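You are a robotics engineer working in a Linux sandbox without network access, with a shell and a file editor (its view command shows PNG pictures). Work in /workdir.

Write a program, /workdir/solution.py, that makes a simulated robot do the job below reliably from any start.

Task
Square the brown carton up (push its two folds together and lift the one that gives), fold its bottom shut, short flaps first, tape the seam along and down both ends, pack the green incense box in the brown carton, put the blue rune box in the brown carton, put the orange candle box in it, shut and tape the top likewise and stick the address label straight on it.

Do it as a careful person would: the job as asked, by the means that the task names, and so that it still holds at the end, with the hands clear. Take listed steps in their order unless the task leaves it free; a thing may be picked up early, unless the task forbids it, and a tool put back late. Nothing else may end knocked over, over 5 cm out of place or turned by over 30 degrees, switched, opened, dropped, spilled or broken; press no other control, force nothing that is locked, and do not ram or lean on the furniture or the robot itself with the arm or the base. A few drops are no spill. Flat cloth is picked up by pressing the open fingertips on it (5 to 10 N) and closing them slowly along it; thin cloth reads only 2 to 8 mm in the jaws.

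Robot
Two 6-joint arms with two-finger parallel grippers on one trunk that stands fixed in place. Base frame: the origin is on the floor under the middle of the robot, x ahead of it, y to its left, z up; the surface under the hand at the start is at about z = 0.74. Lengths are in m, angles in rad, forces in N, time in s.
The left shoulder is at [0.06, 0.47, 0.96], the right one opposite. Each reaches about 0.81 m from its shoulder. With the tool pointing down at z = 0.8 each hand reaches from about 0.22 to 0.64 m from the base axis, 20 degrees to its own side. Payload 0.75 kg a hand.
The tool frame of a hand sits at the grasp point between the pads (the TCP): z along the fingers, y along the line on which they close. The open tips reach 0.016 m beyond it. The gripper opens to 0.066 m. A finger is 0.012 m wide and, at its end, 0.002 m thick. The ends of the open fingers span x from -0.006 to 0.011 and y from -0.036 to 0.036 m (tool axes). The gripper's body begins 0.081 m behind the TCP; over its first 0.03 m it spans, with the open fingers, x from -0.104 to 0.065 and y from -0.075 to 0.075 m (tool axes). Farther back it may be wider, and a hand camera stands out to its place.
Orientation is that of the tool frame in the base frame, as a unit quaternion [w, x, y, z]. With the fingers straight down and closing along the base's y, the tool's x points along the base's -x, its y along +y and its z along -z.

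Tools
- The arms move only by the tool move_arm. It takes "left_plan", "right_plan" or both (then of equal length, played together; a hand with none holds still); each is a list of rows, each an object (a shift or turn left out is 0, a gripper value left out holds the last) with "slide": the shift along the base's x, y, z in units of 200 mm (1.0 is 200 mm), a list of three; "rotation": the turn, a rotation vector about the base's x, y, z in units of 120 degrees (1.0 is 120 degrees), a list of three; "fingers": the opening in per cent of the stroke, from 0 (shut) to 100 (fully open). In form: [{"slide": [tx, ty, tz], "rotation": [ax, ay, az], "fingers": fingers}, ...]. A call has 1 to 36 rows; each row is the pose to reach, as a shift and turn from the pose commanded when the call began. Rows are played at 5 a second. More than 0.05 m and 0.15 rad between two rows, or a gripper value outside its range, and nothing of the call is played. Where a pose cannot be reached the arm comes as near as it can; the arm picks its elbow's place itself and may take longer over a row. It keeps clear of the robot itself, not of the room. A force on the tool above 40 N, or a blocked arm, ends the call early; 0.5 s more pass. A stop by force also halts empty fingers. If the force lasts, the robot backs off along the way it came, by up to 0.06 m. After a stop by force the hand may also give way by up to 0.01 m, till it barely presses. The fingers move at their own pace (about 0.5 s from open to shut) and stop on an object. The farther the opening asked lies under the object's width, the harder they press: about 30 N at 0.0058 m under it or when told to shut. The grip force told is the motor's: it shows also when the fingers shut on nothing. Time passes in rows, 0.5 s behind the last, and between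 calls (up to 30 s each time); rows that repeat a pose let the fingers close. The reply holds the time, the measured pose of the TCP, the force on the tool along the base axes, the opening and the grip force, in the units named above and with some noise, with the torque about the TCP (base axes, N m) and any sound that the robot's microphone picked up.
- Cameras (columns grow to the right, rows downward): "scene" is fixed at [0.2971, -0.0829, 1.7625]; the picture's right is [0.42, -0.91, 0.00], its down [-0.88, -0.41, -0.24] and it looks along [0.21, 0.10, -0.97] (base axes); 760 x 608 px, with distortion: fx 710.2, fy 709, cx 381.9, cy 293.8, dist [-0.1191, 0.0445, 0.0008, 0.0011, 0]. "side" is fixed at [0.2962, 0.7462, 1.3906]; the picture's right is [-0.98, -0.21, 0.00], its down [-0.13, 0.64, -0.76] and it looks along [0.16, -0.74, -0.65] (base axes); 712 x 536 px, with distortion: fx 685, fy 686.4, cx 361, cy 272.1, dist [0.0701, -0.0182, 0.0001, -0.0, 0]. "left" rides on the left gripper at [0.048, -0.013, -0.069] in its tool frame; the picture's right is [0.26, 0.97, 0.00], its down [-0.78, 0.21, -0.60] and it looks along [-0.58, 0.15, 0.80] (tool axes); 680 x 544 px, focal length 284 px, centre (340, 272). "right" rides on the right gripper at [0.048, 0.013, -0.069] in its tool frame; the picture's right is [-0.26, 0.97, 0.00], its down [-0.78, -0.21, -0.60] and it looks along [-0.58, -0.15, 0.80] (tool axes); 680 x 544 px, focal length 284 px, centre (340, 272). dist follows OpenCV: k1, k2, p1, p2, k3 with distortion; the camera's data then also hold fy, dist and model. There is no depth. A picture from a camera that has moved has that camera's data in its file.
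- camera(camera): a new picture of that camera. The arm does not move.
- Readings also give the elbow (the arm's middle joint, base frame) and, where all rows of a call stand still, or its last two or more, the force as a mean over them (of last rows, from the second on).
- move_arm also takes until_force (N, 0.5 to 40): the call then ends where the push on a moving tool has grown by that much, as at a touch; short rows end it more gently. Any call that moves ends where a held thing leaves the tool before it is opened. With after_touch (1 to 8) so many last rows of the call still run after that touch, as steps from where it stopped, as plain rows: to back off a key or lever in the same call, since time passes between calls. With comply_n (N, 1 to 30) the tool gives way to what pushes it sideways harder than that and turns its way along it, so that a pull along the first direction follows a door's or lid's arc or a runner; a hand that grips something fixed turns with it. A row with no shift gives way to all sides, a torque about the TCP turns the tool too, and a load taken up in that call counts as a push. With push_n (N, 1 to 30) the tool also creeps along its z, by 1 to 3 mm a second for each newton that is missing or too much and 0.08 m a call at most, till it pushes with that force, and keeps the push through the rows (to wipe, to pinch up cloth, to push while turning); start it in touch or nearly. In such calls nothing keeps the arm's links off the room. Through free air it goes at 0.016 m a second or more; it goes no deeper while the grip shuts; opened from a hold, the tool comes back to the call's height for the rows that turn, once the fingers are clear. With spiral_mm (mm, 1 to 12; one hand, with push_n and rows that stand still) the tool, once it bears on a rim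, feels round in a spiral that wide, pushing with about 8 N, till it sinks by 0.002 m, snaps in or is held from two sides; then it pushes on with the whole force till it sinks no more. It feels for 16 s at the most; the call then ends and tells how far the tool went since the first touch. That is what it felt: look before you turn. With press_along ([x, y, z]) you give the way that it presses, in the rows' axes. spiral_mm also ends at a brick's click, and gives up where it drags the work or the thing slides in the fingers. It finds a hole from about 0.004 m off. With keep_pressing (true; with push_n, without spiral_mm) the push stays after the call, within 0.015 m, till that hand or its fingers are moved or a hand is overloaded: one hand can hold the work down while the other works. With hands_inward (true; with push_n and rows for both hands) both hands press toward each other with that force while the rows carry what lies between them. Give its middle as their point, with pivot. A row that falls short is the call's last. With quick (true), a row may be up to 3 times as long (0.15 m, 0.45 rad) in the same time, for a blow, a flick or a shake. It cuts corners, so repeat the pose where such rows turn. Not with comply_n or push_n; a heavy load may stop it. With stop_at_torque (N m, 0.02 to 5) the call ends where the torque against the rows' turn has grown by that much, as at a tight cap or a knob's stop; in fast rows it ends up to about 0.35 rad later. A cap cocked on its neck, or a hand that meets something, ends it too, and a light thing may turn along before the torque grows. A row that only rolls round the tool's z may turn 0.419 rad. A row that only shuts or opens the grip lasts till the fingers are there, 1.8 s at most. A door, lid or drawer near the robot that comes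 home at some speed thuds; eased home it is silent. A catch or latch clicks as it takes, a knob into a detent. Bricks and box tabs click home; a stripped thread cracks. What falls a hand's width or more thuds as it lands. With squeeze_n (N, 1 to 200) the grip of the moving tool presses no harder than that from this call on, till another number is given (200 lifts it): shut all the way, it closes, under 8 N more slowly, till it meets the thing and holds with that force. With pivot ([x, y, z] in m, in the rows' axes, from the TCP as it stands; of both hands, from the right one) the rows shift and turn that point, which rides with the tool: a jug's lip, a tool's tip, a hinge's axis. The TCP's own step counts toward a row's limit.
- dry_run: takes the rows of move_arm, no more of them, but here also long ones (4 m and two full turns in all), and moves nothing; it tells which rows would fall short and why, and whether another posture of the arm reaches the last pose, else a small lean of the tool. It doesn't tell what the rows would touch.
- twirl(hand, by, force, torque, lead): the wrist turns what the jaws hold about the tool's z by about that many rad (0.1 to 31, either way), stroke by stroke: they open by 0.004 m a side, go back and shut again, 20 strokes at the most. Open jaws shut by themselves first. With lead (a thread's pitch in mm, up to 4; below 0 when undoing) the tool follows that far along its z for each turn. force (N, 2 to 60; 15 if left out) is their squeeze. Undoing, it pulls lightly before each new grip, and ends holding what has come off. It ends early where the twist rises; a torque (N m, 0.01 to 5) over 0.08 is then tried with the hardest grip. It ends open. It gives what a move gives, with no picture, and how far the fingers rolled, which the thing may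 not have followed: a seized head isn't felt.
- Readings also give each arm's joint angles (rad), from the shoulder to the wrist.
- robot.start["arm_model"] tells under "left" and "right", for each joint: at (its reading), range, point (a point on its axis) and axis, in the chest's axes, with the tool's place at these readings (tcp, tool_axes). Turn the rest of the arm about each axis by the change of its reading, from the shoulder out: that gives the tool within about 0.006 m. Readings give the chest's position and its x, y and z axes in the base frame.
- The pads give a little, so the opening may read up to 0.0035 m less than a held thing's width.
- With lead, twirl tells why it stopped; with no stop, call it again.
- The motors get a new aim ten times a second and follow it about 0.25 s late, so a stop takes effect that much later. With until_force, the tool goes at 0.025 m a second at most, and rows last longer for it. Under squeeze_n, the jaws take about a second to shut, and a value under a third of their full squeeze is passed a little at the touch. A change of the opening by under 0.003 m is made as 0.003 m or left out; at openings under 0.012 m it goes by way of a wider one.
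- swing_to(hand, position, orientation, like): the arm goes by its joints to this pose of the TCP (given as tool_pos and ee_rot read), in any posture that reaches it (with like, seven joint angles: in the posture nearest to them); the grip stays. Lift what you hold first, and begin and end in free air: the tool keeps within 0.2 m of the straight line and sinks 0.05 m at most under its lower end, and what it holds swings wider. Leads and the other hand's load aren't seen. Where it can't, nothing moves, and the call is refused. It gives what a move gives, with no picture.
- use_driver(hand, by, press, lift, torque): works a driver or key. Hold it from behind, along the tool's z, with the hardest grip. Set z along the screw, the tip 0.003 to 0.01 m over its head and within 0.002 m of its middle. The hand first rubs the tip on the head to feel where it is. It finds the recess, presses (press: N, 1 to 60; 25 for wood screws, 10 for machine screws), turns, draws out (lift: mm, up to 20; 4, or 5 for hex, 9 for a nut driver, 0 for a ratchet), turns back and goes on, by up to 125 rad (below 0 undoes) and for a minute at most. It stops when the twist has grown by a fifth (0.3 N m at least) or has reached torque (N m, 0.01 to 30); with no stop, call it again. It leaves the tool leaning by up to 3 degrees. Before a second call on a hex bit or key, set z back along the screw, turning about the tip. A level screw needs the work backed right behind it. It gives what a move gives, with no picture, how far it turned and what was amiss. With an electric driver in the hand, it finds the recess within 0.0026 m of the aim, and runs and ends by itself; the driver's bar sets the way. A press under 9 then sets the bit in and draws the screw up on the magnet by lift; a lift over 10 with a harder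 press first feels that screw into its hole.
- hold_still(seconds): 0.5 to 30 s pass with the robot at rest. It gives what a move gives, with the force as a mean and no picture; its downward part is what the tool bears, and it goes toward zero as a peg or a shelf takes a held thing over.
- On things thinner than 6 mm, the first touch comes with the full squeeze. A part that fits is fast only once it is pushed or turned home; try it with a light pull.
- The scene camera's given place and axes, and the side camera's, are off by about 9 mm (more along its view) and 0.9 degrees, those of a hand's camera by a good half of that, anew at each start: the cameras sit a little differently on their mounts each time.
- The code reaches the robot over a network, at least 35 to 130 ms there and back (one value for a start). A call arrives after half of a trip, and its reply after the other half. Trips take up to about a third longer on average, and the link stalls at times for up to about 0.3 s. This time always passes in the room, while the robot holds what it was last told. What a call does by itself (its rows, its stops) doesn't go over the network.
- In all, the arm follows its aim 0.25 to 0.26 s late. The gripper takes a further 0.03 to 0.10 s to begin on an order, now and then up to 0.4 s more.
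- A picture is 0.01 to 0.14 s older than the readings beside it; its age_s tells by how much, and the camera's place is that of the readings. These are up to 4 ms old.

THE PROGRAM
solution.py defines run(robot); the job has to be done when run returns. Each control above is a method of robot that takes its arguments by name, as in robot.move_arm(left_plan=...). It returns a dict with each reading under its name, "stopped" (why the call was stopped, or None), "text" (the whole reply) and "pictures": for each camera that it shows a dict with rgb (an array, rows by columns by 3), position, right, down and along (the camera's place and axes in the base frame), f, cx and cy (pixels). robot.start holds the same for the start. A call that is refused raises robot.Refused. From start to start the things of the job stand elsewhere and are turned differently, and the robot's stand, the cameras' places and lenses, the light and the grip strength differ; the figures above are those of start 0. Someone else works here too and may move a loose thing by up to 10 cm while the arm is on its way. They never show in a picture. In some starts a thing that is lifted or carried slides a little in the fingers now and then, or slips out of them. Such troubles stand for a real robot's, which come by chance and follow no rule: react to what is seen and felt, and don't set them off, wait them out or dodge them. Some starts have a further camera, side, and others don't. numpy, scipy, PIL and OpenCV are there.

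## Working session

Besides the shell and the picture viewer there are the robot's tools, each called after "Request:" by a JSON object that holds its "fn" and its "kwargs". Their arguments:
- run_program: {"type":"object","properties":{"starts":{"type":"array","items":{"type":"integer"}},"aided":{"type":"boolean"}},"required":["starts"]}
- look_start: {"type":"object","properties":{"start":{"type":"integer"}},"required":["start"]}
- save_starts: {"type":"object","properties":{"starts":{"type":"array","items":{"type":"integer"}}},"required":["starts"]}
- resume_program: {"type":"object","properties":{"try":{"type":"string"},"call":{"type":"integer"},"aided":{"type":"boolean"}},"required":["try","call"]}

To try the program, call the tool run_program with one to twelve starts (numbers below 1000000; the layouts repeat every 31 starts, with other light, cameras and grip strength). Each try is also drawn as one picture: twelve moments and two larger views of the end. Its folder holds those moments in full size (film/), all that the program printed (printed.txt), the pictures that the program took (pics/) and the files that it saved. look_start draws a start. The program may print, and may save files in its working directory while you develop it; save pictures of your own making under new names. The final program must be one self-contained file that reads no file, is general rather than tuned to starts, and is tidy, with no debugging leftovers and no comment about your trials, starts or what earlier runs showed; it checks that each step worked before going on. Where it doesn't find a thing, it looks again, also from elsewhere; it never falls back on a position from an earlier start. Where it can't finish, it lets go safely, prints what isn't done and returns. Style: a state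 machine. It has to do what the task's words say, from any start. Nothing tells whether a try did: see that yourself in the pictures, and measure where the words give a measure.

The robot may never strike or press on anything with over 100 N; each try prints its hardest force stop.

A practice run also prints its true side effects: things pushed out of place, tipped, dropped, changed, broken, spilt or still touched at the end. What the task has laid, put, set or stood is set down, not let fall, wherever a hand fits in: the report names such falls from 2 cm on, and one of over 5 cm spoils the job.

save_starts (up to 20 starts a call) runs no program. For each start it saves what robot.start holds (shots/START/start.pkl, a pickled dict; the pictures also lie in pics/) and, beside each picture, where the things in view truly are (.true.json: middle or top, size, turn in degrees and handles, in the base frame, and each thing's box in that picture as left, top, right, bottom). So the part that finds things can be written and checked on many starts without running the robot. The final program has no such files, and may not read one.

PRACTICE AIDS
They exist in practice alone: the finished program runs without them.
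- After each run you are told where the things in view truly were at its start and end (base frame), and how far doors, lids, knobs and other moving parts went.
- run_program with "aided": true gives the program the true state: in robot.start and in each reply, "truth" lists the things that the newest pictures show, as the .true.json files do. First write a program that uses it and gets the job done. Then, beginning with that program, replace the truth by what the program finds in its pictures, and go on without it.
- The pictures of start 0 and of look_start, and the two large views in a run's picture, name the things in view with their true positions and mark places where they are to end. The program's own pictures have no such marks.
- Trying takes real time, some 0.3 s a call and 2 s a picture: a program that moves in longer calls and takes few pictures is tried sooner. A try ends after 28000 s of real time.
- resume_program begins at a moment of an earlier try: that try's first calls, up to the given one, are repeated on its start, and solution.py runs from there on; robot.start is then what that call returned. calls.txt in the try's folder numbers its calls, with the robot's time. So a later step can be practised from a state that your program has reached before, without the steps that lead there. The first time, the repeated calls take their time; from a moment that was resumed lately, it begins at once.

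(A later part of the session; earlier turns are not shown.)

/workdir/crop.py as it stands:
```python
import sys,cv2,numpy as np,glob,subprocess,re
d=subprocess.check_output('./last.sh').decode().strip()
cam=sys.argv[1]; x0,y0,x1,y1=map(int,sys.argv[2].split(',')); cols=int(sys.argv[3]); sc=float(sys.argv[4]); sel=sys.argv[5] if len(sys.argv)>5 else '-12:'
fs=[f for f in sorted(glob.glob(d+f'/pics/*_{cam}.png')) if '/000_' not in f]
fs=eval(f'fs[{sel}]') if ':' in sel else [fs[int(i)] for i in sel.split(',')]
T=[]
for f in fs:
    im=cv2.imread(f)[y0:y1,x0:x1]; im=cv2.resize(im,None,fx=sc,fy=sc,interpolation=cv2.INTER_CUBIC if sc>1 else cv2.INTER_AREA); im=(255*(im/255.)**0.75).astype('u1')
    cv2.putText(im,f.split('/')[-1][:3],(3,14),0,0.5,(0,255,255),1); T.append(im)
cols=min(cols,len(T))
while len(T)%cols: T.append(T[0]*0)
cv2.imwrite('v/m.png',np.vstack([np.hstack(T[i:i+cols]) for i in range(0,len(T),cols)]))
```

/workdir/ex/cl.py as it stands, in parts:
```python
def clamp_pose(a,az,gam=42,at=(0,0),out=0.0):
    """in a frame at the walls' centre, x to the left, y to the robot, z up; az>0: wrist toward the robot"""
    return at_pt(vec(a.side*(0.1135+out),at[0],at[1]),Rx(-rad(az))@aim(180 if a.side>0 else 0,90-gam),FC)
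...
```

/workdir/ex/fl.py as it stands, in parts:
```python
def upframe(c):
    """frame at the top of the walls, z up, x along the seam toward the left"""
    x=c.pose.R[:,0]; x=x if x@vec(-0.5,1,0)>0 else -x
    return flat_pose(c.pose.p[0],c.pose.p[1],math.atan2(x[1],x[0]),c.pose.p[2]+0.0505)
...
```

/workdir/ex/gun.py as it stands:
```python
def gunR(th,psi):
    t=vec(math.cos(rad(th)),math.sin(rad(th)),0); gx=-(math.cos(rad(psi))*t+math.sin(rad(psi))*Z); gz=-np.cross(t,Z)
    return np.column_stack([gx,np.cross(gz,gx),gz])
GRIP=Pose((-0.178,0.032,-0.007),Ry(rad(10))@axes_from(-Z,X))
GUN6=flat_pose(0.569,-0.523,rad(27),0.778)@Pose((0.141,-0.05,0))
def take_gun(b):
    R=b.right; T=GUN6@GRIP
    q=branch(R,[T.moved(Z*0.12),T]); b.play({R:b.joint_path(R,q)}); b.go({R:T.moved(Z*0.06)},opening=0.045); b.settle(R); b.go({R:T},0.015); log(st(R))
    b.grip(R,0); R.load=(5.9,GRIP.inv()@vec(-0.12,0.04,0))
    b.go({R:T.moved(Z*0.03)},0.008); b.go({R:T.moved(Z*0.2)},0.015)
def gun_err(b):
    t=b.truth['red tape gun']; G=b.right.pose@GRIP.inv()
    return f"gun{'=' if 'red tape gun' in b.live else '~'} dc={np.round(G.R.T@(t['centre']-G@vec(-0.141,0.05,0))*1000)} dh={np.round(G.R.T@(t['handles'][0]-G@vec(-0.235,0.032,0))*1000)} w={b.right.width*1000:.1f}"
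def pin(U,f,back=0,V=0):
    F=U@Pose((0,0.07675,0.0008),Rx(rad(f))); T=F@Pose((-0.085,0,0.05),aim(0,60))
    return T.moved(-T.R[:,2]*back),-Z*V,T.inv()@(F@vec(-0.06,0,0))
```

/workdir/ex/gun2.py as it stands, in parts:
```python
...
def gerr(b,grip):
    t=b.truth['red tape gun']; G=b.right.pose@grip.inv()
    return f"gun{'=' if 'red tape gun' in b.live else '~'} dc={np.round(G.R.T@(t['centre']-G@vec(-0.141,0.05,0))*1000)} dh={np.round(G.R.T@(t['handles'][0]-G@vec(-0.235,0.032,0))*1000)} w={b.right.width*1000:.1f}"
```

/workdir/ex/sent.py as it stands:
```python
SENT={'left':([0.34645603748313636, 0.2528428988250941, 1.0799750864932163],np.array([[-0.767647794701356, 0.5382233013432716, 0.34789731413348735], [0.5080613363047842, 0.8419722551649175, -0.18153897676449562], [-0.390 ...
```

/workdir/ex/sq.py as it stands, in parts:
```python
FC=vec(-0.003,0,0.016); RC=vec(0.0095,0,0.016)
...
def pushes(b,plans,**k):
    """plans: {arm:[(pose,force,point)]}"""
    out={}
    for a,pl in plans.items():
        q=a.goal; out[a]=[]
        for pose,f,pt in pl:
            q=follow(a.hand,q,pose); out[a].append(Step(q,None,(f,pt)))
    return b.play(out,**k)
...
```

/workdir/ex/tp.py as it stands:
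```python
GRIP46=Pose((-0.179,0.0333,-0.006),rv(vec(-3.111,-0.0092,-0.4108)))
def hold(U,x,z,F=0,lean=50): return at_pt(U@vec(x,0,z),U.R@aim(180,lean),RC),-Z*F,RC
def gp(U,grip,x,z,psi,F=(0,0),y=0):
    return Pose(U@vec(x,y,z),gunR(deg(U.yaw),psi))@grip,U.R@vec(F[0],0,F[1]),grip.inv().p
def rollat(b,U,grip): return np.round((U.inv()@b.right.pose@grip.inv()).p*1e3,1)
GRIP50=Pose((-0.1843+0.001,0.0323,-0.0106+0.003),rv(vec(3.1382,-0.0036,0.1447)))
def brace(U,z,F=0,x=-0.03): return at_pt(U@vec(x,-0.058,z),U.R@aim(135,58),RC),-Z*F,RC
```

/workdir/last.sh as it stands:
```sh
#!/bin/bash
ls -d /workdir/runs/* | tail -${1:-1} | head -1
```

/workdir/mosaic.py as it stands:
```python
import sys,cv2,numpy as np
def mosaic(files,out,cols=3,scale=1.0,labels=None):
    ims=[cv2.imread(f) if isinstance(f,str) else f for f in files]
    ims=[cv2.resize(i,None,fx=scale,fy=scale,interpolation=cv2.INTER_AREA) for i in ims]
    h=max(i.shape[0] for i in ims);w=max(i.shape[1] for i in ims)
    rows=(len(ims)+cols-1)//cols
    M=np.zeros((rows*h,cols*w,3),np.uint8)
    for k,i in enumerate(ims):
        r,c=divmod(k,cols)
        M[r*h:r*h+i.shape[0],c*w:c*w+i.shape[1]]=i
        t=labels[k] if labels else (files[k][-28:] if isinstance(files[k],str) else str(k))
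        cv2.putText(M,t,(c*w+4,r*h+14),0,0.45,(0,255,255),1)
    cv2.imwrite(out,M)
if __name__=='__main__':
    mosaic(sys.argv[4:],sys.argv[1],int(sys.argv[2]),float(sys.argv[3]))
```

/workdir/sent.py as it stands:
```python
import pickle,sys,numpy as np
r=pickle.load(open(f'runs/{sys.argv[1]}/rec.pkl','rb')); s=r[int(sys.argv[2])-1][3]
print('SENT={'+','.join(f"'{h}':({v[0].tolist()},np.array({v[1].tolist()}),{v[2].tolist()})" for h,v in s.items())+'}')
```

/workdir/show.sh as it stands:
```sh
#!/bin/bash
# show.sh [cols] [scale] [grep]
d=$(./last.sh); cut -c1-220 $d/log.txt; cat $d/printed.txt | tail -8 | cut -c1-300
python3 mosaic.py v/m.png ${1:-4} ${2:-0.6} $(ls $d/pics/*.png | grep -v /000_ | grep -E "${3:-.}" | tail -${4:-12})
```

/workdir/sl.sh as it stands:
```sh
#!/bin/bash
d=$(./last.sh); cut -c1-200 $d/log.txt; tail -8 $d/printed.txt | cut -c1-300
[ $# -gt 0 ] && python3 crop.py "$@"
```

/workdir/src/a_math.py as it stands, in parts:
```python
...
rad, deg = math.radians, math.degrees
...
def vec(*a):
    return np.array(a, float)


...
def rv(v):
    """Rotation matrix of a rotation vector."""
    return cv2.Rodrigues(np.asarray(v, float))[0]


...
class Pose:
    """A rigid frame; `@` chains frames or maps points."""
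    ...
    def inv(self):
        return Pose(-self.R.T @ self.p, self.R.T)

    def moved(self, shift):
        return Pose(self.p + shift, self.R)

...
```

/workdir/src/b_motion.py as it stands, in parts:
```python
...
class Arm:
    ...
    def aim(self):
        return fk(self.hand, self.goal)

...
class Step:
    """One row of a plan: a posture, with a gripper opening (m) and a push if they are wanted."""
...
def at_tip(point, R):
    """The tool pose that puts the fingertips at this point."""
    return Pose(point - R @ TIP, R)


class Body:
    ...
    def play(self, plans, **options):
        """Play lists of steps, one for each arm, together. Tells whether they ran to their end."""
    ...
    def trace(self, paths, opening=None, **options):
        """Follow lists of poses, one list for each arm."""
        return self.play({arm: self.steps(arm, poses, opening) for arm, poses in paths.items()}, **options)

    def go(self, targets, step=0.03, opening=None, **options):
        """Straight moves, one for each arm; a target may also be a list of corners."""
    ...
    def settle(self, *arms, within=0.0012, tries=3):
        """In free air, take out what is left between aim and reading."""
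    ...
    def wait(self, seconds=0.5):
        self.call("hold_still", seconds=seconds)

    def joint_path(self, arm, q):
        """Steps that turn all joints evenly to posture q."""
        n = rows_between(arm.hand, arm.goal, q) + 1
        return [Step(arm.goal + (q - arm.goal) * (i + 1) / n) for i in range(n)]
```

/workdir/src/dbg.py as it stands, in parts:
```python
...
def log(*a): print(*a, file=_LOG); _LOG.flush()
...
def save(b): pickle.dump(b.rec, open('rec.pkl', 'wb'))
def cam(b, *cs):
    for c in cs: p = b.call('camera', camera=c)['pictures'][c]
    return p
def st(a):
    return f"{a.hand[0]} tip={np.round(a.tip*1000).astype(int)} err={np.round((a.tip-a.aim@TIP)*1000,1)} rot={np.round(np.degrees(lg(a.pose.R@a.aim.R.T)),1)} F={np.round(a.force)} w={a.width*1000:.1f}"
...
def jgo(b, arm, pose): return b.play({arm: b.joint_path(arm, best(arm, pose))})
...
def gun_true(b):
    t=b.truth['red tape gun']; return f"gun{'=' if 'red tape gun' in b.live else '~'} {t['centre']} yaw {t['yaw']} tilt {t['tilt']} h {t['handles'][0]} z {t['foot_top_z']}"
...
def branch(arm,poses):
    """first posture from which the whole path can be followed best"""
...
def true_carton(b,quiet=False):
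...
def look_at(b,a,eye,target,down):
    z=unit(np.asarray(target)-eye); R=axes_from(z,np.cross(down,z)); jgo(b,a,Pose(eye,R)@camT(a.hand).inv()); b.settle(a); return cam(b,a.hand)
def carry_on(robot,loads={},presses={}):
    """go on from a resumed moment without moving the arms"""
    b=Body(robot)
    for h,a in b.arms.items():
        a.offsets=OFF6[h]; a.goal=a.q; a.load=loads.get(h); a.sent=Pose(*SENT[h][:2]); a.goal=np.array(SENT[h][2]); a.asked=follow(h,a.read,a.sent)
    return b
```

```bash
cd /workdir; ./sl.sh side 290,60,590,420 5 1.3 -10:
```

```text
#2 TC [436. -54. 866.] head 145.4 z [ 0.  0. -1.] skew 90.1 rms 0.7 bb=52 fb=48 lb=87 rb=87
left branch slack 0.58 err 0.0004 [ 63.  20.  83. -38.  37.  51.] [ 38.  37.  72.  62.  39. -80.]
held roll [-156.7   -6.6   28.1] r tip=[ 621 -148 1120] err=[-0.9  2.1  6.8] rot=[ 0.9 -0.1 -0.1] F=[ 4. -0. -6.] w=21.8 | 3] err=[-2.2 -0.9 -2. ] rot=[-0.2  0.3 -0. ] F=[ 2. -2. 14.] w=65.8
#7 TC [435. -54. 866.] head 145.6 z [-0. -0. -1.] skew 90.0 rms 0.7 bb=90 fb=89 lb=90 rb=90
    gun= dc=[-1. -1. -1.] dh=[-1.  1. -0.] w=21.8
on wall roll [-125.2    0.6  -56.8] r tip=[ 585 -128 1038] err=[ 0.3 -0.5 -2.2] rot=[0.2 0.4 0.1] F=[11.  1. -9.] w=21.8 | 3] err=[-2.5 -1.1 -2.3] rot=[-0.1  0.2 -0.2] F=[ 1. -2. 13.] w=65.8
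#13 TC [435. -54. 866.] head 145.5 z [-0. -0. -1.] skew 90.0 rms 0.9 bb=90 fb=90 lb=90 rb=90
    gun= dc=[-1.  1. -1.] dh=[-1.  1.  1.] w=21.8
14 heard rip
up [-124.2    0.2  -43.7]
up [-124.1    0.1  -23.9]
up [-123.9   -1.1   -5.6]
up roll [-123.9   -1.1   -5.6] r tip=[ 585 -126 1089] err=[ 0.7  1.9 -6. ] rot=[0.1 0.6 0.1] F=[  6.  -2. -10.] w=21.9 | 3] err=[-2.8 -1.  -2.2] rot=[-0.1  0.2 -0.2] F=[ 2. -1. 14.] w=65.8
#18 TC [435. -54. 866.] head 145.5 z [-0. -0. -1.] skew 90.0 rms 0.9 bb=90 fb=90 lb=90 rb=90
    gun= dc=[-1.  1. -1.] dh=[-1. -0.  1.] w=21.9
19 heard rip, rip
over roll [-113.8    1.3   11.7] r tip=[ 571 -119 1107] err=[ 1.5 -0.9 -3.2] rot=[-1.1 -0.8  0. ] F=[10.  2. -2.] w=21.9 | 3] err=[-3.  -1.  -2.4] rot=[-0.1  0.2 -0.2] F=[ 0. -1. 14.] w=65.8
#21 TC [435. -54. 866.] head 145.5 z [-0. -0. -1.] skew 90.0 rms 0.8 bb=90 fb=90 lb=90 rb=90
    gun= dc=[-0.  0. -1.] dh=[-0.  0.  1.] w=21.9
22 heard rip, rip
along roll [-4.6  0.6 13.3] r tip=[ 483  -58 1108] err=[ 2.2 -1.2 -1.9] rot=[-0.6 -0.4  0.1] F=[8. 4. 1.] w=21.8 | 3] err=[-3.2 -1.  -2.4] rot=[-0.1  0.2 -0.2] F=[ 0. -1. 14.] w=65.8
#24 TC [435. -54. 866.] head 145.5 z [-0. -0. -1.] skew 90.0 rms 0.8 bb=90 fb=90 lb=90 rb=90
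    gun= dc=[-0. -1. -0.] dh=[ 0.  2. -0.] w=21.8
left on roll [-3.2  1.5 13.2] r tip=[ 481  -58 1108] err=[ 0.8 -1.1 -2. ] rot=[-0.6 -0.3  0.1] F=[ 6.  3. -1.] w=21.8 | 3] err=[ 0.6 -1.9 -2.8] rot=[ 0.3 -0.5 -0.3] F=[ 3. -2. 14.] w=0.0
#29 TC [435. -54. 866.] head 145.2 z [ 0.  0. -1.] skew 90.0 rms 0.7 bb=90 fb=90 lb=90 rb=90
    gun= dc=[-0. -0. -0.] dh=[-0.  1.  0.] w=21.8
30 heard rip, rip, rip
along roll [108.   -1.6  15.4] r tip=[ 266   94 1073] err=[1.9 0.7 0.9] rot=[ 0.3  0.3 -0.2] F=[-1. -7.  0.] w=21.8 | 3] err=[ 0.  -2.6 -2.8] rot=[ 0.2 -0.4 -0.2] F=[ 1. -1. 15.] w=0.0
#32 TC [435. -54. 866.] head 145.2 z [ 0.  0. -1.] skew 90.0 rms 0.7 bb=90 fb=90 lb=90 rb=90
    gun= dc=[ 1.  0. -0.] dh=[2. 2. 0.] w=21.8
corner roll [115.9  -3.2  12.8] r tip=[ 232  119 1033] err=[ 8.1 -1.8  6.4] rot=[ 0.1 -1.8 -0.7] F=[-2. -8. -0.] w=21.8 | 3] err=[-0.2 -2.7 -2.8] rot=[ 0.2 -0.4 -0.3] F=[ 2. -1. 14.] w=0.0
#35 TC [435. -54. 866.] head 145.2 z [ 0.  0. -1.] skew 90.0 rms 0.7 bb=90 fb=90 lb=90 rb=90
    gun= dc=[ 1.  0. -1.] dh=[2. 1. 0.] w=21.8
down roll [132.3 -11.8 -19.3] r tip=[210 130 992] err=[-12.    8.5  24.9] rot=[ 0.2 -5.5  2.2] F=[-4.  6.  9.] w=23.8 | 3] err=[-0.4 -2.8 -2.9] rot=[ 0.2 -0.4 -0.2] F=[ 2. -0. 13.] w=0.0
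#38 TC [435. -54. 866.] head 145.3 z [ 0.  0. -1.] skew 90.0 rms 0.8 bb=90 fb=90 lb=90 rb=90
    gun= dc=[-5.  6. -1.] dh=[-1. -7. -2.] w=23.8
tilt 35 roll [135.9 -12.6 -18.3] r tip=[ 222  120 1019] err=[-17.3   9.9  28. ] rot=[ 0.6 -5.5  2.8] F=[-8. 11.  5.] w=24.2 | 3] err=[-0.5 -2.8 -2.9] rot=[ 0.2 -0.3 -0.3] F=[ 0. -1. 15.] w=0.0
#41 TC [436. -54. 866.] head 145.4 z [ 0.  0. -1.] skew 90.0 rms 0.9 bb=90 fb=90 lb=90 rb=90
    gun= dc=[-5.  7. -0.] dh=[-1. -8. -2.] w=24.2
tilt 45 roll [140.5 -15.  -14.3] r tip=[ 237  108 1046] err=[-22.   12.1  34.6] rot=[ 1.6 -5.7  3.2] F=[-8. 10.  8.] w=24.2 | 3] err=[-0.8 -2.7 -3. ] rot=[ 0.2 -0.3 -0.3] F=[ 2. -1. 14.] w=0.0
#44 TC [436. -53. 866.] head 145.2 z [-0.  0. -1.] skew 90.0 rms 0.9 bb=90 fb=90 lb=90 rb=90
    gun= dc=[-5.  7. -0.] dh=[-1. -8. -1.] w=24.2
tilt 55 roll [137.4 -18.6  -5.6] r tip=[ 263   91 1073] err=[-18.9  10.6  45.9] rot=[ 3.  -6.2  2.4] F=[-7. 10. 12.] w=23.7 | 3] err=[-0.8 -2.8 -3. ] rot=[ 0.2 -0.3 -0.3] F=[ 1. -1. 14.] w=0.0
#47 TC [435. -54. 866.] head 145.3 z [ 0.  0. -1.] skew 90.0 rms 0.9 bb=90 fb=90 lb=90 rb=90
    gun= dc=[-5.  7.  0.] dh=[-2. -4. -3.] w=23.7
off roll [137.9  -4.6 -50.7] r tip=[ 272   90 1031] err=[1.3 1.4 3.8] rot=[ 0.3 -1.   0.3] F=[-1. -7. -2.] w=22.1 | 3] err=[-0.9 -2.8 -2.7] rot=[ 0.2 -0.3 -0.3] F=[ 0. -1. 14.] w=0.0
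#50 TC [435. -54. 866.] head 145.3 z [ 0.  0. -1.] skew 90.0 rms 0.9 bb=90 fb=90 lb=90 rb=90
    gun= dc=[-1. -0.  3.] dh=[-1.  5. -3.] w=22.1
off roll [168.   -2.6 -50.8] r tip=[ 246  106 1030] err=[0.1 0.9 3.4] rot=[ 0.  -1.   0.1] F=[-1. -8. -3.] w=22.1 | 3] err=[-1.  -2.9 -2.8] rot=[ 0.2 -0.3 -0.3] F=[ 0.  0. 14.] w=0.0
#53 TC [435. -54. 866.] head 145.3 z [ 0.  0. -1.] skew 90.0 rms 0.9 bb=90 fb=90 lb=90 rb=90
    gun= dc=[-1. -1.  2.] dh=[-0.  4. -3.] w=22.1
55 heard snap
free roll [ 47.4 159.4 119. ] r tip=[ 332 -148 1217] err=[ 1.7 -0.2 -1. ] rot=[-0.2 -0.3 -0.1] F=[4. 6. 0.] w=21.9 | 1027] err=[ 2.9 -2.7  1.1] rot=[0.  0.2 0.2] F=[ 7. -4. -1.] w=65.9
#59 TC [435. -54. 866.] head 145.5 z [ 0.  0. -1.] skew 90.0 rms 0.9 bb=90 fb=90 lb=90 rb=90
    gun= dc=[-0.  0.  1.] dh=[-0.  3. -3.] w=21.9
```

View /workdir/v/m.png

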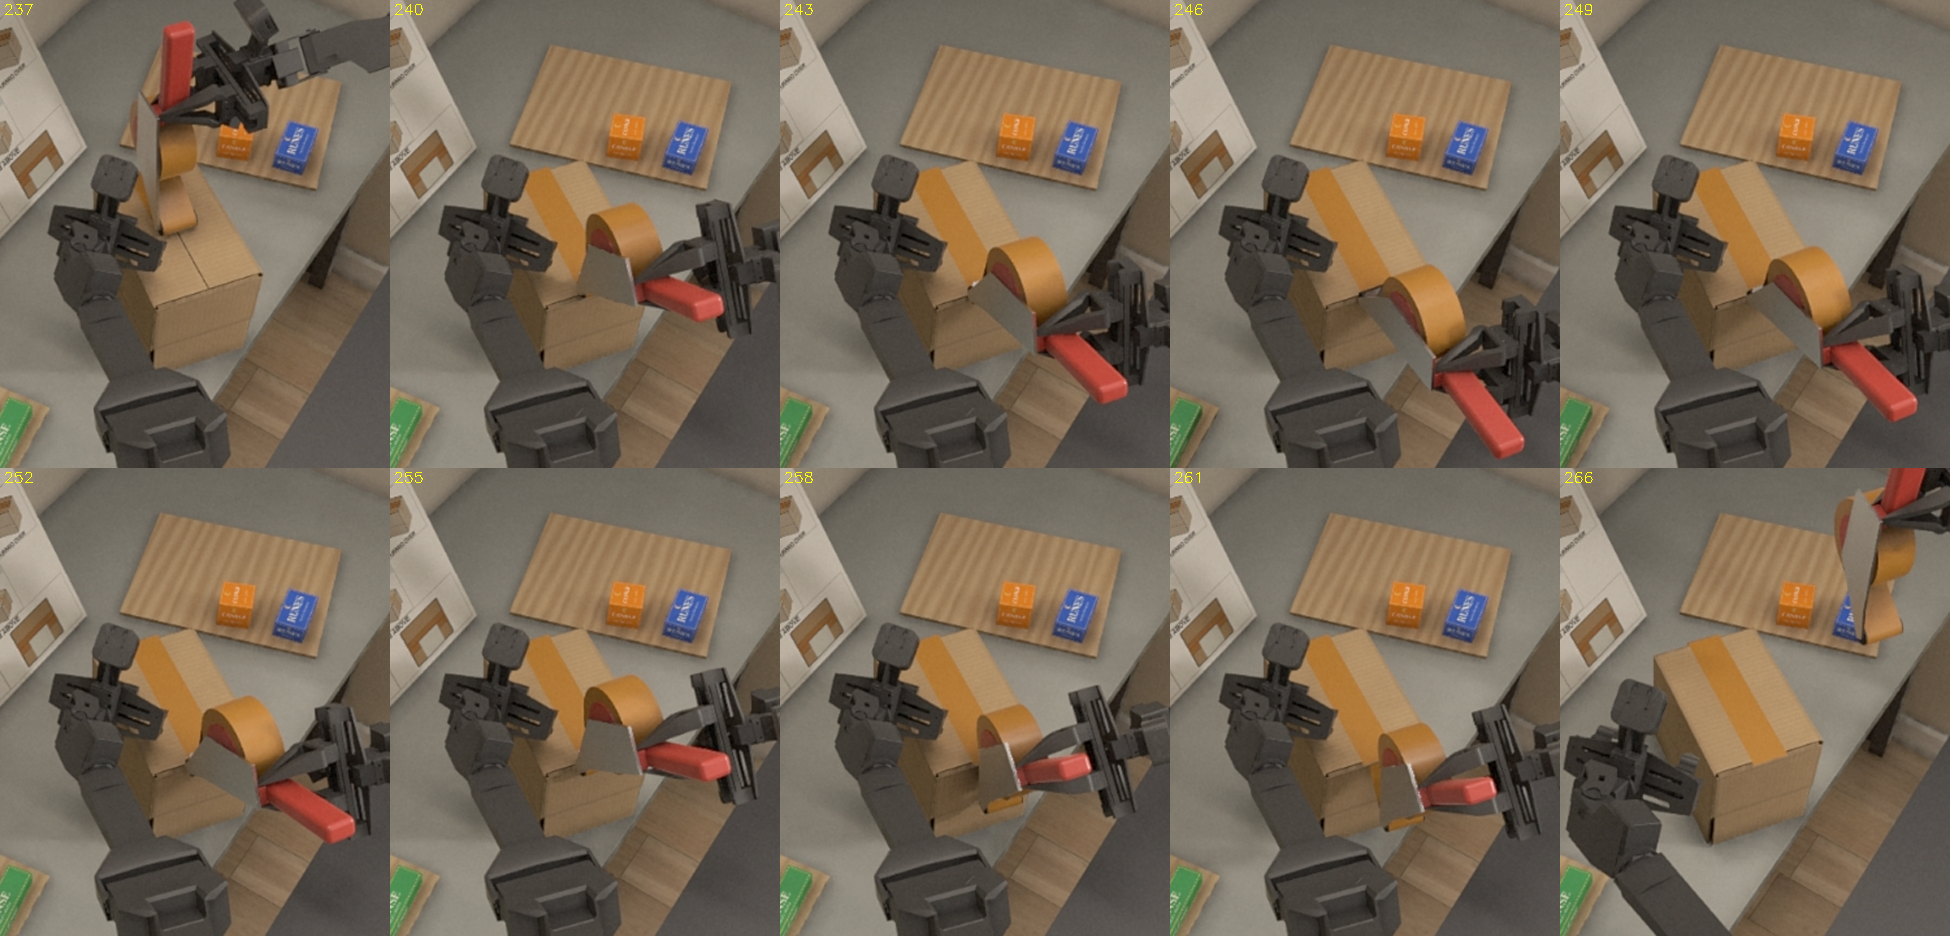

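```bash
cd /workdir; python3 sent.py 051_start6 32 > ex/sent.py
cat > ex/e33.py <<'E'
def run(robot):
    grip=GRIP50; b=carry_on(robot,{'right':(5.9,grip.inv()@vec(-0.12,0.04,0))}); L,R=b.left,b.right
    cam(b,'side','scene'); U=upframe(true_carton(b))
    def r_(n,*c): cam(b,'side','scene',*c); log(n,'roll',rollat(b,U,grip),st(R)[20:]); true_carton(b); log('   ',gerr(b,grip))
    pushes(b,{R:[gp(U,grip,x,z,p,(0,-f)) for x,z,p,f in((0.112,0.0155,38,5),(0.118,0.0155,35,2),(0.124,0.015,32,0),(0.13,0.012,29,0),(0.135,0.006,27,0),(0.136,0.0,25,0),(0.134,-0.005,25,0))]}); r_('past')
    pushes(b,{R:[gp(U,grip,x,-0.006,25,(-f,0)) for x,f in((0.13,0),(0.126,0),(0.126,2),(0.126,4),(0.126,5))]}); r_('on')
    for z0,z1 in((-0.006,-0.02),(-0.02,-0.04),(-0.04,-0.06)):
        pushes(b,{R:[gp(U,grip,0.126,z,25,(-5,0)) for z in np.linspace(z0,z1,4)[1:]]}); log('down',rollat(b,U,grip))
    r_('down')
    for psi in(35,45,55,65,75):
        pushes(b,{R:[gp(U,grip,0.126,-0.06,p,(-4,0)) for p in (psi-5,psi)]}); r_('tilt %d'%psi)
    b.go({R:gp(U,grip,0.14,-0.06,75)[0]},0.005); r_('off'); b.go({R:gp(U,grip,0.17,-0.06,75)[0]},0.005); r_('off'); b.go({R:gp(U,grip,0.18,0.05,70)[0]},0.01)
    b.go({R:gp(U,grip,0.05,0.12,85,y=0.16)[0]}); b.go({L:L.aim.moved(Z*0.1+U.R@vec(0.15,-0.1,0))},opening=0.066); r_('free','left')
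    save(b)
E
./mk.sh ex/sent.py ex/sq.py ex/fl.py ex/gun.py ex/gun2.py ex/tp.py ex/e33.py
```

```text
(no output)
```

Request:
{"fn": "resume_program", "kwargs": {"try": "051_start6", "call": 204, "aided": true}}

```text
start 6: the program ran to its end; ended at 296 s after 40 calls; force stops 0; side effects: order gun is still touched; picture: runs/052_start6/film.png
truly, at the start (base frame, m): brown carton middle [0.465, 0.035, 0.742], turned -90.0 degrees; green incense box middle [0.488, 0.293, 0.762], turned -78.0 degrees; brown carton inside top [0.42, 0.035, 0.818], turned -90.0 degrees; blue rune box middle [0.417, -0.432, 0.765], turned -78.0 degrees; orange candle box middle [0.508, -0.388, 0.774], turned -67.0 degrees; address label middle [0.622, 0.315, 0.824], turned -81.0 degrees; brown carton back bottom flap middle [0.376, -0.115, 0.751], turned to 0.0 degrees (shut 90.0, open 0.0); brown carton left bottom flap middle [0.38, 0.07, 0.748], turned to 0.0 degrees (shut 90.0, open 0.0); brown carton front bottom flap middle [0.376, 0.035, 0.742], turned to 0.0 degrees (shut 90.0, open 0.0); brown carton back wall middle [0.465, -0.115, 0.751], turned to 178.0 degrees (shut 90.0, open 0.0); brown carton left wall middle [0.465, 0.07, 0.748], turned to 2.0 degrees (shut 90.0, open 0.0); brown carton left top flap middle [0.55, 0.07, 0.748], turned to 0.0 degrees (shut 90.0, open 0.0); brown carton back top flap middle [0.554, -0.115, 0.751], turned to 0.0 degrees (shut 90.0, open 0.0); brown carton front top flap middle [0.554, 0.035, 0.742], turned to 0.0 degrees (shut 90.0, open 0.0); order board middle [0.587, 0.309, 0.744], turned -81.0 degrees
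truly, at the end (base frame, m): brown carton middle [0.392, -0.118, 0.866], turned -35.0 degrees; green incense box middle [0.488, 0.293, 0.762], turned -78.0 degrees; brown carton inside top [0.435, -0.054, 0.911], turned -35.0 degrees; blue rune box middle [0.417, -0.432, 0.765], turned -78.0 degrees; orange candle box middle [0.508, -0.388, 0.774], turned -67.0 degrees; address label middle [0.622, 0.315, 0.824], turned -81.0 degrees; red tape gun middle [0.333, -0.175, 1.179], turned -44.0 degrees; brown carton left bottom flap middle [0.375, -0.012, 0.913], turned to 90.0 degrees (shut 90.0, open 0.0); brown carton back bottom flap middle [0.457, -0.022, 0.917], turned to 90.3 degrees (shut 90.0, open 0.0); brown carton back wall middle [0.479, 0.009, 0.866], turned to 90.0 degrees (shut 90.0, open 0.0); brown carton left wall middle [0.343, 0.009, 0.866], turned to 90.0 degrees (shut 90.0, open 0.0); brown carton front bottom flap middle [0.413, -0.086, 0.917], turned to 90.2 degrees (shut 90.0, open 0.0); brown carton right bottom flap middle [0.496, -0.096, 0.913], turned to 90.0 degrees (shut 90.0, open 0.0); brown carton back top flap middle [0.479, 0.009, 0.778], turned to 0.8 degrees (shut 90.0, open 0.0); brown carton left top flap middle [0.343, 0.009, 0.782], turned to 0.0 degrees (shut 90.0, open 0.0); brown carton right wall middle [0.528, -0.118, 0.866], turned to 90.0 degrees (shut 90.0, open 0.0)
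truly, parts that move: brown carton back bottom flap turns from 90 (shut) to 0 (open) degrees: 0 at the start, 0 to 90.3 on the way, 90.3 at the end; brown carton left bottom flap turns from 90 (shut) to 0 (open) degrees: 0 at the start, 0 to 90 on the way, 90 at the end; brown carton front bottom flap turns from 90 (shut) to 0 (open) degrees: 0 at the start, 0 to 90.3 on the way, 90.2 at the end; brown carton back wall turns from 90 (shut) to 0 (open) degrees: 178 at the start, 89.9 to 178 on the way, 90 at the end; brown carton left wall turns from 90 (shut) to 0 (open) degrees: 2 at the start, 2 to 90.1 on the way, 90 at the end; brown carton left top flap turns from 90 (shut) to 0 (open) degrees: 0 at the start, 0 to 0 on the way, 0 at the end; brown carton back top flap turns from 90 (shut) to 0 (open) degrees: 0 at the start, 0 to 1 on the way, 0.8 at the end; brown carton front top flap turns from 90 (shut) to 0 (open) degrees: 0 at the start, 0 to 1 on the way, 0.9 at the end
```

```bash
cd /workdir; ./sl.sh side 350,150,570,400 6 1.5 -12:
```

```text
#2 TC [435. -54. 866.] head 145.3 z [ 0. -0. -1.] skew 90.0 rms 0.8 bb=90 fb=90 lb=90 rb=90
past roll [133.4  -0.8  -0.1] 0] err=[-0.8 -0.1  3.4] rot=[-0.1 -0.7  0.3] F=[-1.  1. -1.] w=21.8
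#5 TC [435. -54. 866.] head 145.3 z [ 0. -0. -1.] skew 90.0 rms 0.8 bb=90 fb=90 lb=90 rb=90
    gun= dc=[1. 0. 0.] dh=[2. 1. 0.] w=21.8
6 heard rip
on roll [124.9  -1.   -4.1] 5] err=[-0.5  0.4 -0.5] rot=[-0.4 -0.8  0.3] F=[-4. 12. -8.] w=21.8
#8 TC [435. -54. 866.] head 145.3 z [ 0. -0. -1.] skew 90.0 rms 0.8 bb=90 fb=90 lb=90 rb=90
    gun= dc=[2. 0. 0.] dh=[ 1.  2. -1.] w=21.8
9 heard rip
down [123.7  -1.7 -14.5]
10 heard rip
down [124.1  -2.1 -35. ]
down [123.7  -1.8 -54.6]
down roll [123.7  -1.8 -54.6] err=[0.6 0.4 2.8] rot=[-0.5 -0.9  0.3] F=[-4.  4. -0.] w=21.9
#13 TC [435. -54. 866.] head 145.4 z [ 0. -0. -1.] skew 90.0 rms 0.8 bb=90 fb=90 lb=90 rb=90
    gun= dc=[ 2. -0.  0.] dh=[ 1.  3. -1.] w=21.9
tilt 35 roll [121.5  -1.  -58.4] err=[ 1.3 -0.3 -1.6] rot=[-0.7 -1.3  0.1] F=[-3. 12. -9.] w=22.1
#16 TC [435. -54. 866.] head 145.4 z [ 0. -0. -1.] skew 90.0 rms 0.8 bb=90 fb=90 lb=90 rb=90
    gun= dc=[ 1. -1.  1.] dh=[ 1.  3. -1.] w=22.1
tilt 45 roll [120.3  -0.7 -59.2] 4] err=[ 2.4 -0.1 -1.9] rot=[-0.8 -1.2 -0.2] F=[-3. 13. -9.] w=22.1
#19 TC [435. -54. 866.] head 145.4 z [ 0. -0. -1.] skew 90.0 rms 0.8 bb=90 fb=90 lb=90 rb=90
    gun= dc=[ 2. -1.  0.] dh=[ 2.  4. -0.] w=22.1
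20 heard snap
tilt 55 roll [123.4  -2.7 -53.3] 6] err=[-2.4  1.9  4.3] rot=[-0.6 -1.9  0.5] F=[-2. 12. -6.] w=22.1
#22 TC [435. -54. 866.] head 145.4 z [ 0. -0. -1.] skew 90.0 rms 0.8 bb=90 fb=90 lb=90 rb=90
    gun= dc=[ 1. -1.  1.] dh=[1. 4. 0.] w=22.1
tilt 65 roll [131.   -4.4 -50. ] 2] err=[-8.4  4.2  9.4] rot=[ 0.6 -1.9  1.1] F=[-4. 13. -3.] w=22.1
#25 TC [435. -54. 866.] head 145.4 z [ 0. -0. -1.] skew 90.0 rms 0.8 bb=90 fb=90 lb=90 rb=90
    gun= dc=[ 1. -1.  1.] dh=[ 0.  4. -2.] w=22.1
tilt 75 roll [134.8  -4.8 -43.9] 5] err=[-11.3   5.5  16.5] rot=[ 1.1 -2.   1.3] F=[-5. 10.  0.] w=22.1
#28 TC [435. -54. 866.] head 145.5 z [-0. -0. -1.] skew 90.0 rms 0.7 bb=90 fb=90 lb=90 rb=90
    gun= dc=[-1. -1.  1.] dh=[-0.  5. -2.] w=22.1
off roll [147.2  -2.7 -52.4] 6] err=[-7.1  3.7  8. ] rot=[ 0.8 -0.8  0.8] F=[-3. -7.  0.] w=22.1
#31 TC [435. -54. 866.] head 145.4 z [-0. -0. -1.] skew 90.0 rms 0.8 bb=90 fb=90 lb=90 rb=90
    gun= dc=[ 0. -1.  2.] dh=[-0.  4. -1.] w=22.1
off roll [168.8  -0.4 -58.3] 0] err=[-0.5 -0.4  1.7] rot=[ 0.  -0.5  0.1] F=[-2. -9. -3.] w=22.1
#34 TC [435. -54. 866.] head 145.4 z [-0. -0. -1.] skew 90.0 rms 0.8 bb=90 fb=90 lb=90 rb=90
    gun= dc=[ 0. -1.  1.] dh=[-0.  5. -2.] w=22.1
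free roll [ 52.7 159.1 118.7] 7] err=[-0.7  2.5 -1.5] rot=[-0.1  0.3  0. ] F=[3. 6. 0.] w=22.1
#40 TC [435. -54. 866.] head 145.5 z [ 0.  0. -1.] skew 90.0 rms 0.8 bb=90 fb=90 lb=90 rb=90
    gun= dc=[ 1. -1. -1.] dh=[ 1.  4. -1.] w=22.1
```

View /workdir/v/m.png

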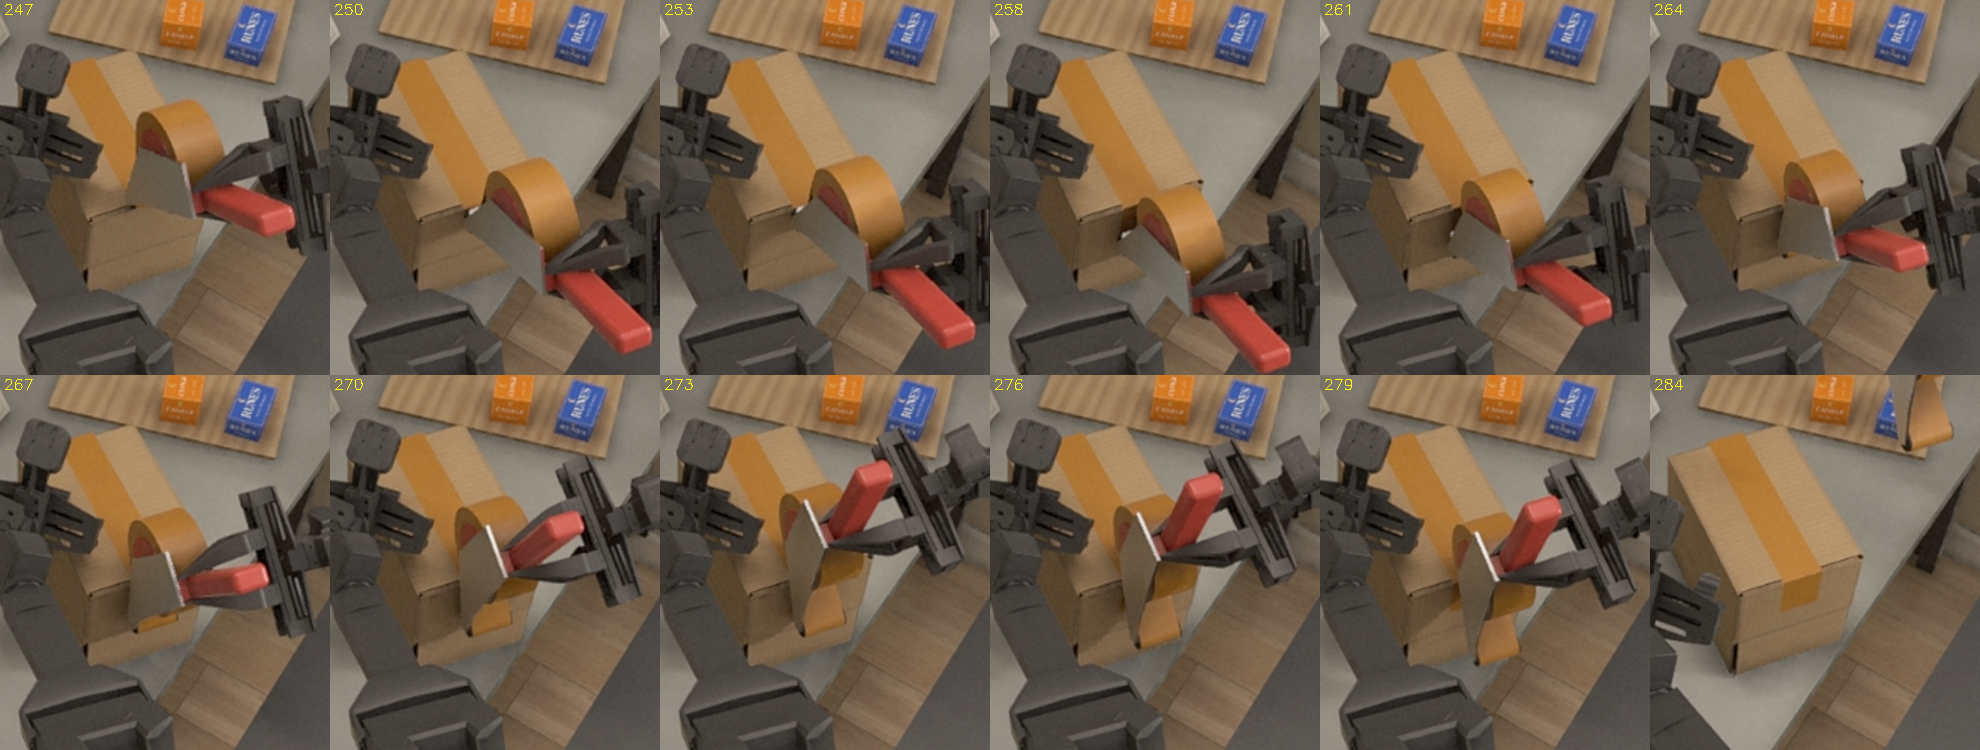

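```bash
cd /workdir; python3 sent.py 052_start6 40 > ex/sent.py
cat >> ex/gun2.py <<'E'
def put2(b,G,grip,az=-100,tilt=55):
    R=b.right; pv=vec(0,-0.0125,-0.026)
    def tl(a): 
        K=Pose(pv,rv(np.cross(Z,vec(math.cos(rad(az)),math.sin(rad(az)),0))*rad(a)))@Pose(-pv)
        low=min((K@vec(*p))[2] for p in((0,-0.0125,-0.026),(0.0125,0,-0.026),(0,-0.008,-0.029),(-0.187,0.005,-0.029),(0.008,0,-0.029)))
        return G@K.moved(Z*(-0.029-low))
    T=tl(tilt)@grip
    q=branch(R,[T.moved(Z*0.16-X*0.12),T.moved(Z*0.04-X*0.02),T,G@grip]); b.play({R:b.joint_path(R,q)})
    b.go({R:[T.moved(Z*0.04-X*0.02),T.moved(Z*0.012)]},0.02); b.settle(R); b.go({R:T},0.004); R.load=(4,grip.inv()@vec(-0.175,0.04,0))
    b.trace({R:[tl(a)@grip for a in np.linspace(tilt,0,11)[1:]]}); R.load=None; b.go({R:R.aim}); log(st(R)); b.grip(R,0.04)
    b.go({R:[R.aim.moved(Z*0.06+G.R@X*-0.006),R.aim.moved(Z*0.14-X*0.05)]})
E
cat > ex/e34.py <<'E'
def run(robot):
    grip=GRIP50; b=carry_on(robot,{'right':(5.9,grip.inv()@vec(-0.12,0.04,0))}); L,R=b.left,b.right
    put2(b,GUN6,grip); cam(b,'side','scene'); log(gun_true(b)); U=upframe(true_carton(b))
    jgo(b,R,at_tip(vec(0.6,-0.3,0.98),aim(80,15))); b.play({R:[Step(R.goal,0.066)]})
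    look_at(b,R,U@vec(-0.21,0.12,0.04),U@vec(-0.11,0,-0.03),Z)
    jgo(b,R,at_tip(vec(0.55,-0.25,1.0),aim(80,15))); jgo(b,L,at_tip(vec(0.33,0.15,1.02),aim(-50,20)))
    K0=U.moved(-Z*0.0505); az={'left':0,'right':50}; A=(L,R)
    def P(a,K,out=0): return K@clamp_pose(a,az[a.hand],42,(0,0),out)
    for a in A:
        q=branch(a,[P(a,K0,0.04).moved(Z*0.08),P(a,K0)]); s=b.joint_path(a,q); s[0].opening=0.066; b.play({a:s})
    b.go({a:P(a,K0,0.02) for a in A}); b.settle(L,R); cam(b,'side')
    def do(seq,name): pushes(b,{a:[(P(a,K),-K.R@X*a.side*f+Z*0.5,FC) for K,f in seq] for a in A}); cam(b,'side','scene'); log(name,st(L),'|',st(R)); true_carton(b)
    b.go({a:P(a,K0) for a in A},0.006)
    for N in(5,9,14):
        do([(K0,N*i/4) for i in range(1,5)]+[(K0.moved(Z*0.008*i),N) for i in range(1,4)],'lift %d'%N); b.wait(3); cam(b,'side'); true_carton(b)
        do([(K0.moved(Z*0.008*i),N) for i in (2,1,0)]+[(K0,0)],'down')
    save(b)
E
./mk.sh ex/sent.py ex/sq.py ex/fl.py ex/gun.py ex/gun2.py ex/tp.py ex/cl.py ex/e34.py
```

```text
(no output)
```

Request:
{"fn": "resume_program", "kwargs": {"try": "052_start6", "call": 244, "aided": true}}

```text
start 6: the program ran to its end; ended at 369 s after 53 calls; force stops 0; side effects: order carton right is still touched; picture: runs/053_start6/film.png
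truly, at the start (base frame, m): brown carton middle [0.465, 0.035, 0.742], turned -90.0 degrees; green incense box middle [0.488, 0.293, 0.762], turned -78.0 degrees; brown carton inside top [0.42, 0.035, 0.818], turned -90.0 degrees; blue rune box middle [0.417, -0.432, 0.765], turned -78.0 degrees; orange candle box middle [0.508, -0.388, 0.774], turned -67.0 degrees; address label middle [0.622, 0.315, 0.824], turned -81.0 degrees; brown carton back bottom flap middle [0.376, -0.115, 0.751], turned to 0.0 degrees (shut 90.0, open 0.0); brown carton left bottom flap middle [0.38, 0.07, 0.748], turned to 0.0 degrees (shut 90.0, open 0.0); brown carton front bottom flap middle [0.376, 0.035, 0.742], turned to 0.0 degrees (shut 90.0, open 0.0); brown carton back wall middle [0.465, -0.115, 0.751], turned to 178.0 degrees (shut 90.0, open 0.0); brown carton left wall middle [0.465, 0.07, 0.748], turned to 2.0 degrees (shut 90.0, open 0.0); brown carton left top flap middle [0.55, 0.07, 0.748], turned to 0.0 degrees (shut 90.0, open 0.0); brown carton back top flap middle [0.554, -0.115, 0.751], turned to 0.0 degrees (shut 90.0, open 0.0); brown carton front top flap middle [0.554, 0.035, 0.742], turned to 0.0 degrees (shut 90.0, open 0.0); order board middle [0.587, 0.309, 0.744], turned -81.0 degrees
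truly, at the end (base frame, m): brown carton middle [0.393, -0.113, 0.873], turned -34.0 degrees; green incense box middle [0.488, 0.293, 0.762], turned -78.0 degrees; brown carton inside top [0.439, -0.051, 0.918], turned -34.0 degrees; blue rune box middle [0.417, -0.432, 0.765], turned -78.0 degrees; orange candle box middle [0.508, -0.388, 0.774], turned -67.0 degrees; address label middle [0.622, 0.315, 0.824], turned -81.0 degrees; brown carton left wall middle [0.345, 0.014, 0.881], turned to 90.0 degrees (shut 90.0, open 0.0); brown carton right wall middle [0.529, -0.113, 0.866], turned to 90.0 degrees (shut 90.0, open 0.0); brown carton right bottom flap middle [0.5, -0.093, 0.915], turned to 89.8 degrees (shut 90.0, open 0.0); brown carton left bottom flap middle [0.379, -0.01, 0.925], turned to 89.8 degrees (shut 90.0, open 0.0); brown carton left top flap middle [0.34, 0.017, 0.796], turned to 0.0 degrees (shut 90.0, open 0.0); brown carton right top flap middle [0.524, -0.11, 0.781], turned to -0.0 degrees (shut 90.0, open 0.0); brown carton front bottom flap middle [0.418, -0.083, 0.924], turned to 90.1 degrees (shut 90.0, open 0.0); brown carton back bottom flap middle [0.462, -0.02, 0.924], turned to 90.1 degrees (shut 90.0, open 0.0); brown carton back wall middle [0.48, 0.014, 0.873], turned to 90.0 degrees (shut 90.0, open 0.0); brown carton front top flap middle [0.388, -0.11, 0.785], turned to -0.7 degrees (shut 90.0, open 0.0)
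truly, parts that move: brown carton back bottom flap turns from 90 (shut) to 0 (open) degrees: 0 at the start, 0 to 90.3 on the way, 90.1 at the end; brown carton left bottom flap turns from 90 (shut) to 0 (open) degrees: 0 at the start, 0 to 90 on the way, 89.8 at the end; brown carton front bottom flap turns from 90 (shut) to 0 (open) degrees: 0 at the start, 0 to 90.3 on the way, 90.1 at the end; brown carton back wall turns from 90 (shut) to 0 (open) degrees: 178 at the start, 90 to 178 on the way, 90 at the end; brown carton left wall turns from 90 (shut) to 0 (open) degrees: 2 at the start, 2 to 90 on the way, 90 at the end; brown carton left top flap turns from 90 (shut) to 0 (open) degrees: 0 at the start, 0 to 0 on the way, 0 at the end; brown carton back top flap turns from 90 (shut) to 0 (open) degrees: 0 at the start, 0 to 3.3 on the way, 3.3 at the end; brown carton front top flap turns from 90 (shut) to 0 (open) degrees: 0 at the start, -0.7 to 1 on the way, -0.7 at the end
```

```bash
cd /workdir; ./show.sh 3 0.8 "right|side" 20 >/dev/null; d=$(./last.sh); cut -c1-200 $d/log.txt; python3 mosaic.py v/m.png 3 0.9 $d/pics/*_right.png $(ls $d/pics/*_side.png | sed -n '1p;3p')
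```

```text
right branch slack 0.03 err 0.0252 [-34.  32.  84.  38. 107. 118.] [-12.  39.  89.   4.  48. 139.]
r tip=[ 547 -553  755] err=[4.2 2.9 0.4] rot=[-0.3 -0.3  0.4] F=[ 8. -2. -4.] w=21.9
gun= [0.579, -0.517, 0.778] yaw 27.0 tilt 0 h [0.504, -0.576, 0.778] z [0.749, 0.807]
#13 TC [435. -54. 866.] head 145.5 z [-0.  0. -1.] skew 90.0 rms 0.9 bb=90 fb=90 lb=90 rb=90
left branch slack 0.81 err 0.0001 [ 72.  10. 112. -60.  31.  83.] [ 68.  24. 109. -79.  25. 102.]
right branch slack 0.11 err 0.0001 [  14.   62.   30.   64.   95. -153.] [  17.   59.   53.   65.   84. -169.]
lift 5 l tip=[341  14 886] err=[ 2.1  2.2 -0.5] rot=[ 0.3 -0.3 -0.1] F=[-4.  2. -5.] w=65.9 | r tip=[ 531 -117  891] err=[-3.2  0.9  3.3] rot=[0.1 0.1 0.2] F=[ 6. -2. -5.] w=65.8
#32 TC [434. -53. 866.] head 145.4 z [-0.  0. -1.] skew 90.0 rms 0.8 bb=90 fb=90 lb=90 rb=90
#34 TC [434. -54. 866.] head 145.5 z [-0.  0. -1.] skew 90.0 rms 0.8 bb=90 fb=90 lb=90 rb=90
down l tip=[340  15 859] err=[ 0.9  3.1 -3.2] rot=[0.1 0.3 0.2] F=[-1.  2.  1.] w=65.9 | r tip=[ 531 -117  866] err=[-3.2  1.3  2.9] rot=[ 0.3 -0.  -0.1] F=[3. 1. 3.] w=65.8
#37 TC [434. -53. 866.] head 145.6 z [ 0.  0. -1.] skew 90.0 rms 0.6 bb=90 fb=90 lb=90 rb=90
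lift 9 l tip=[341  14 885] err=[ 2.6  2.4 -1.1] rot=[ 0.7 -0.3 -0.1] F=[-8.  6. -5.] w=65.9 | r tip=[ 530 -117  890] err=[-4.1  1.4  2.5] rot=[-0.1 -0.3  0.4] F=[ 9. -5. -5.] w=65.9
#40 TC [434. -53. 871.] head 145.4 z [-0.04  0.03 -1.  ] skew 90.0 rms 0.5 bb=90 fb=90 lb=90 rb=90
#42 TC [434. -53. 871.] head 145.5 z [-0.04  0.03 -1.  ] skew 90.0 rms 0.9 bb=90 fb=90 lb=90 rb=90
down l tip=[340  14 862] err=[1.  2.1 0. ] rot=[0.  0.3 0.2] F=[ 1. -0.  2.] w=65.9 | r tip=[ 533 -113  884] err=[-0.5  4.8 20.3] rot=[ 2.3 -1.1  0. ] F=[-8. -2. 11.] w=65.9
#45 TC [436. -51. 871.] head 145.6 z [-0.04  0.03 -1.  ] skew 90.0 rms 0.9 bb=90 fb=90 lb=90 rb=90 bt=3
lift 14 l tip=[341  14 886] err=[1.8 2.2 0.5] rot=[ 0.6 -0.4 -0.4] F=[-11.   8.  -4.] w=65.9 | r tip=[ 530 -115  892] err=[-3.9  3.2  5. ] rot=[ 0.1 -0.8  0.6] F=[17. -5. -5.] w=65.9
#48 TC [435. -51. 871.] head 145.1 z [-0.04  0.02 -1.  ] skew 90.0 rms 0.7 bb=90 fb=90 lb=90 rb=90 bt~3
#50 TC [435. -51. 871.] head 145.1 z [-0.04  0.03 -1.  ] skew 90.0 rms 0.8 bb=90 fb=90 lb=90 rb=90 bt~3
down l tip=[340  14 860] err=[ 0.9  2.4 -2.4] rot=[0.3 0.3 0. ] F=[-1.  1.  3.] w=65.9 | r tip=[ 534 -112  884] err=[ 0.5  5.9 20.9] rot=[ 2.6 -1.3 -0. ] F=[-1. -1. 11.] w=65.9
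#53 TC [437. -50. 873.] head 145.4 z [-0.06  0.04 -1.  ] skew 90.0 rms 0.9 bb=90 fb=90 lb=90 rb=90 bt~3
```

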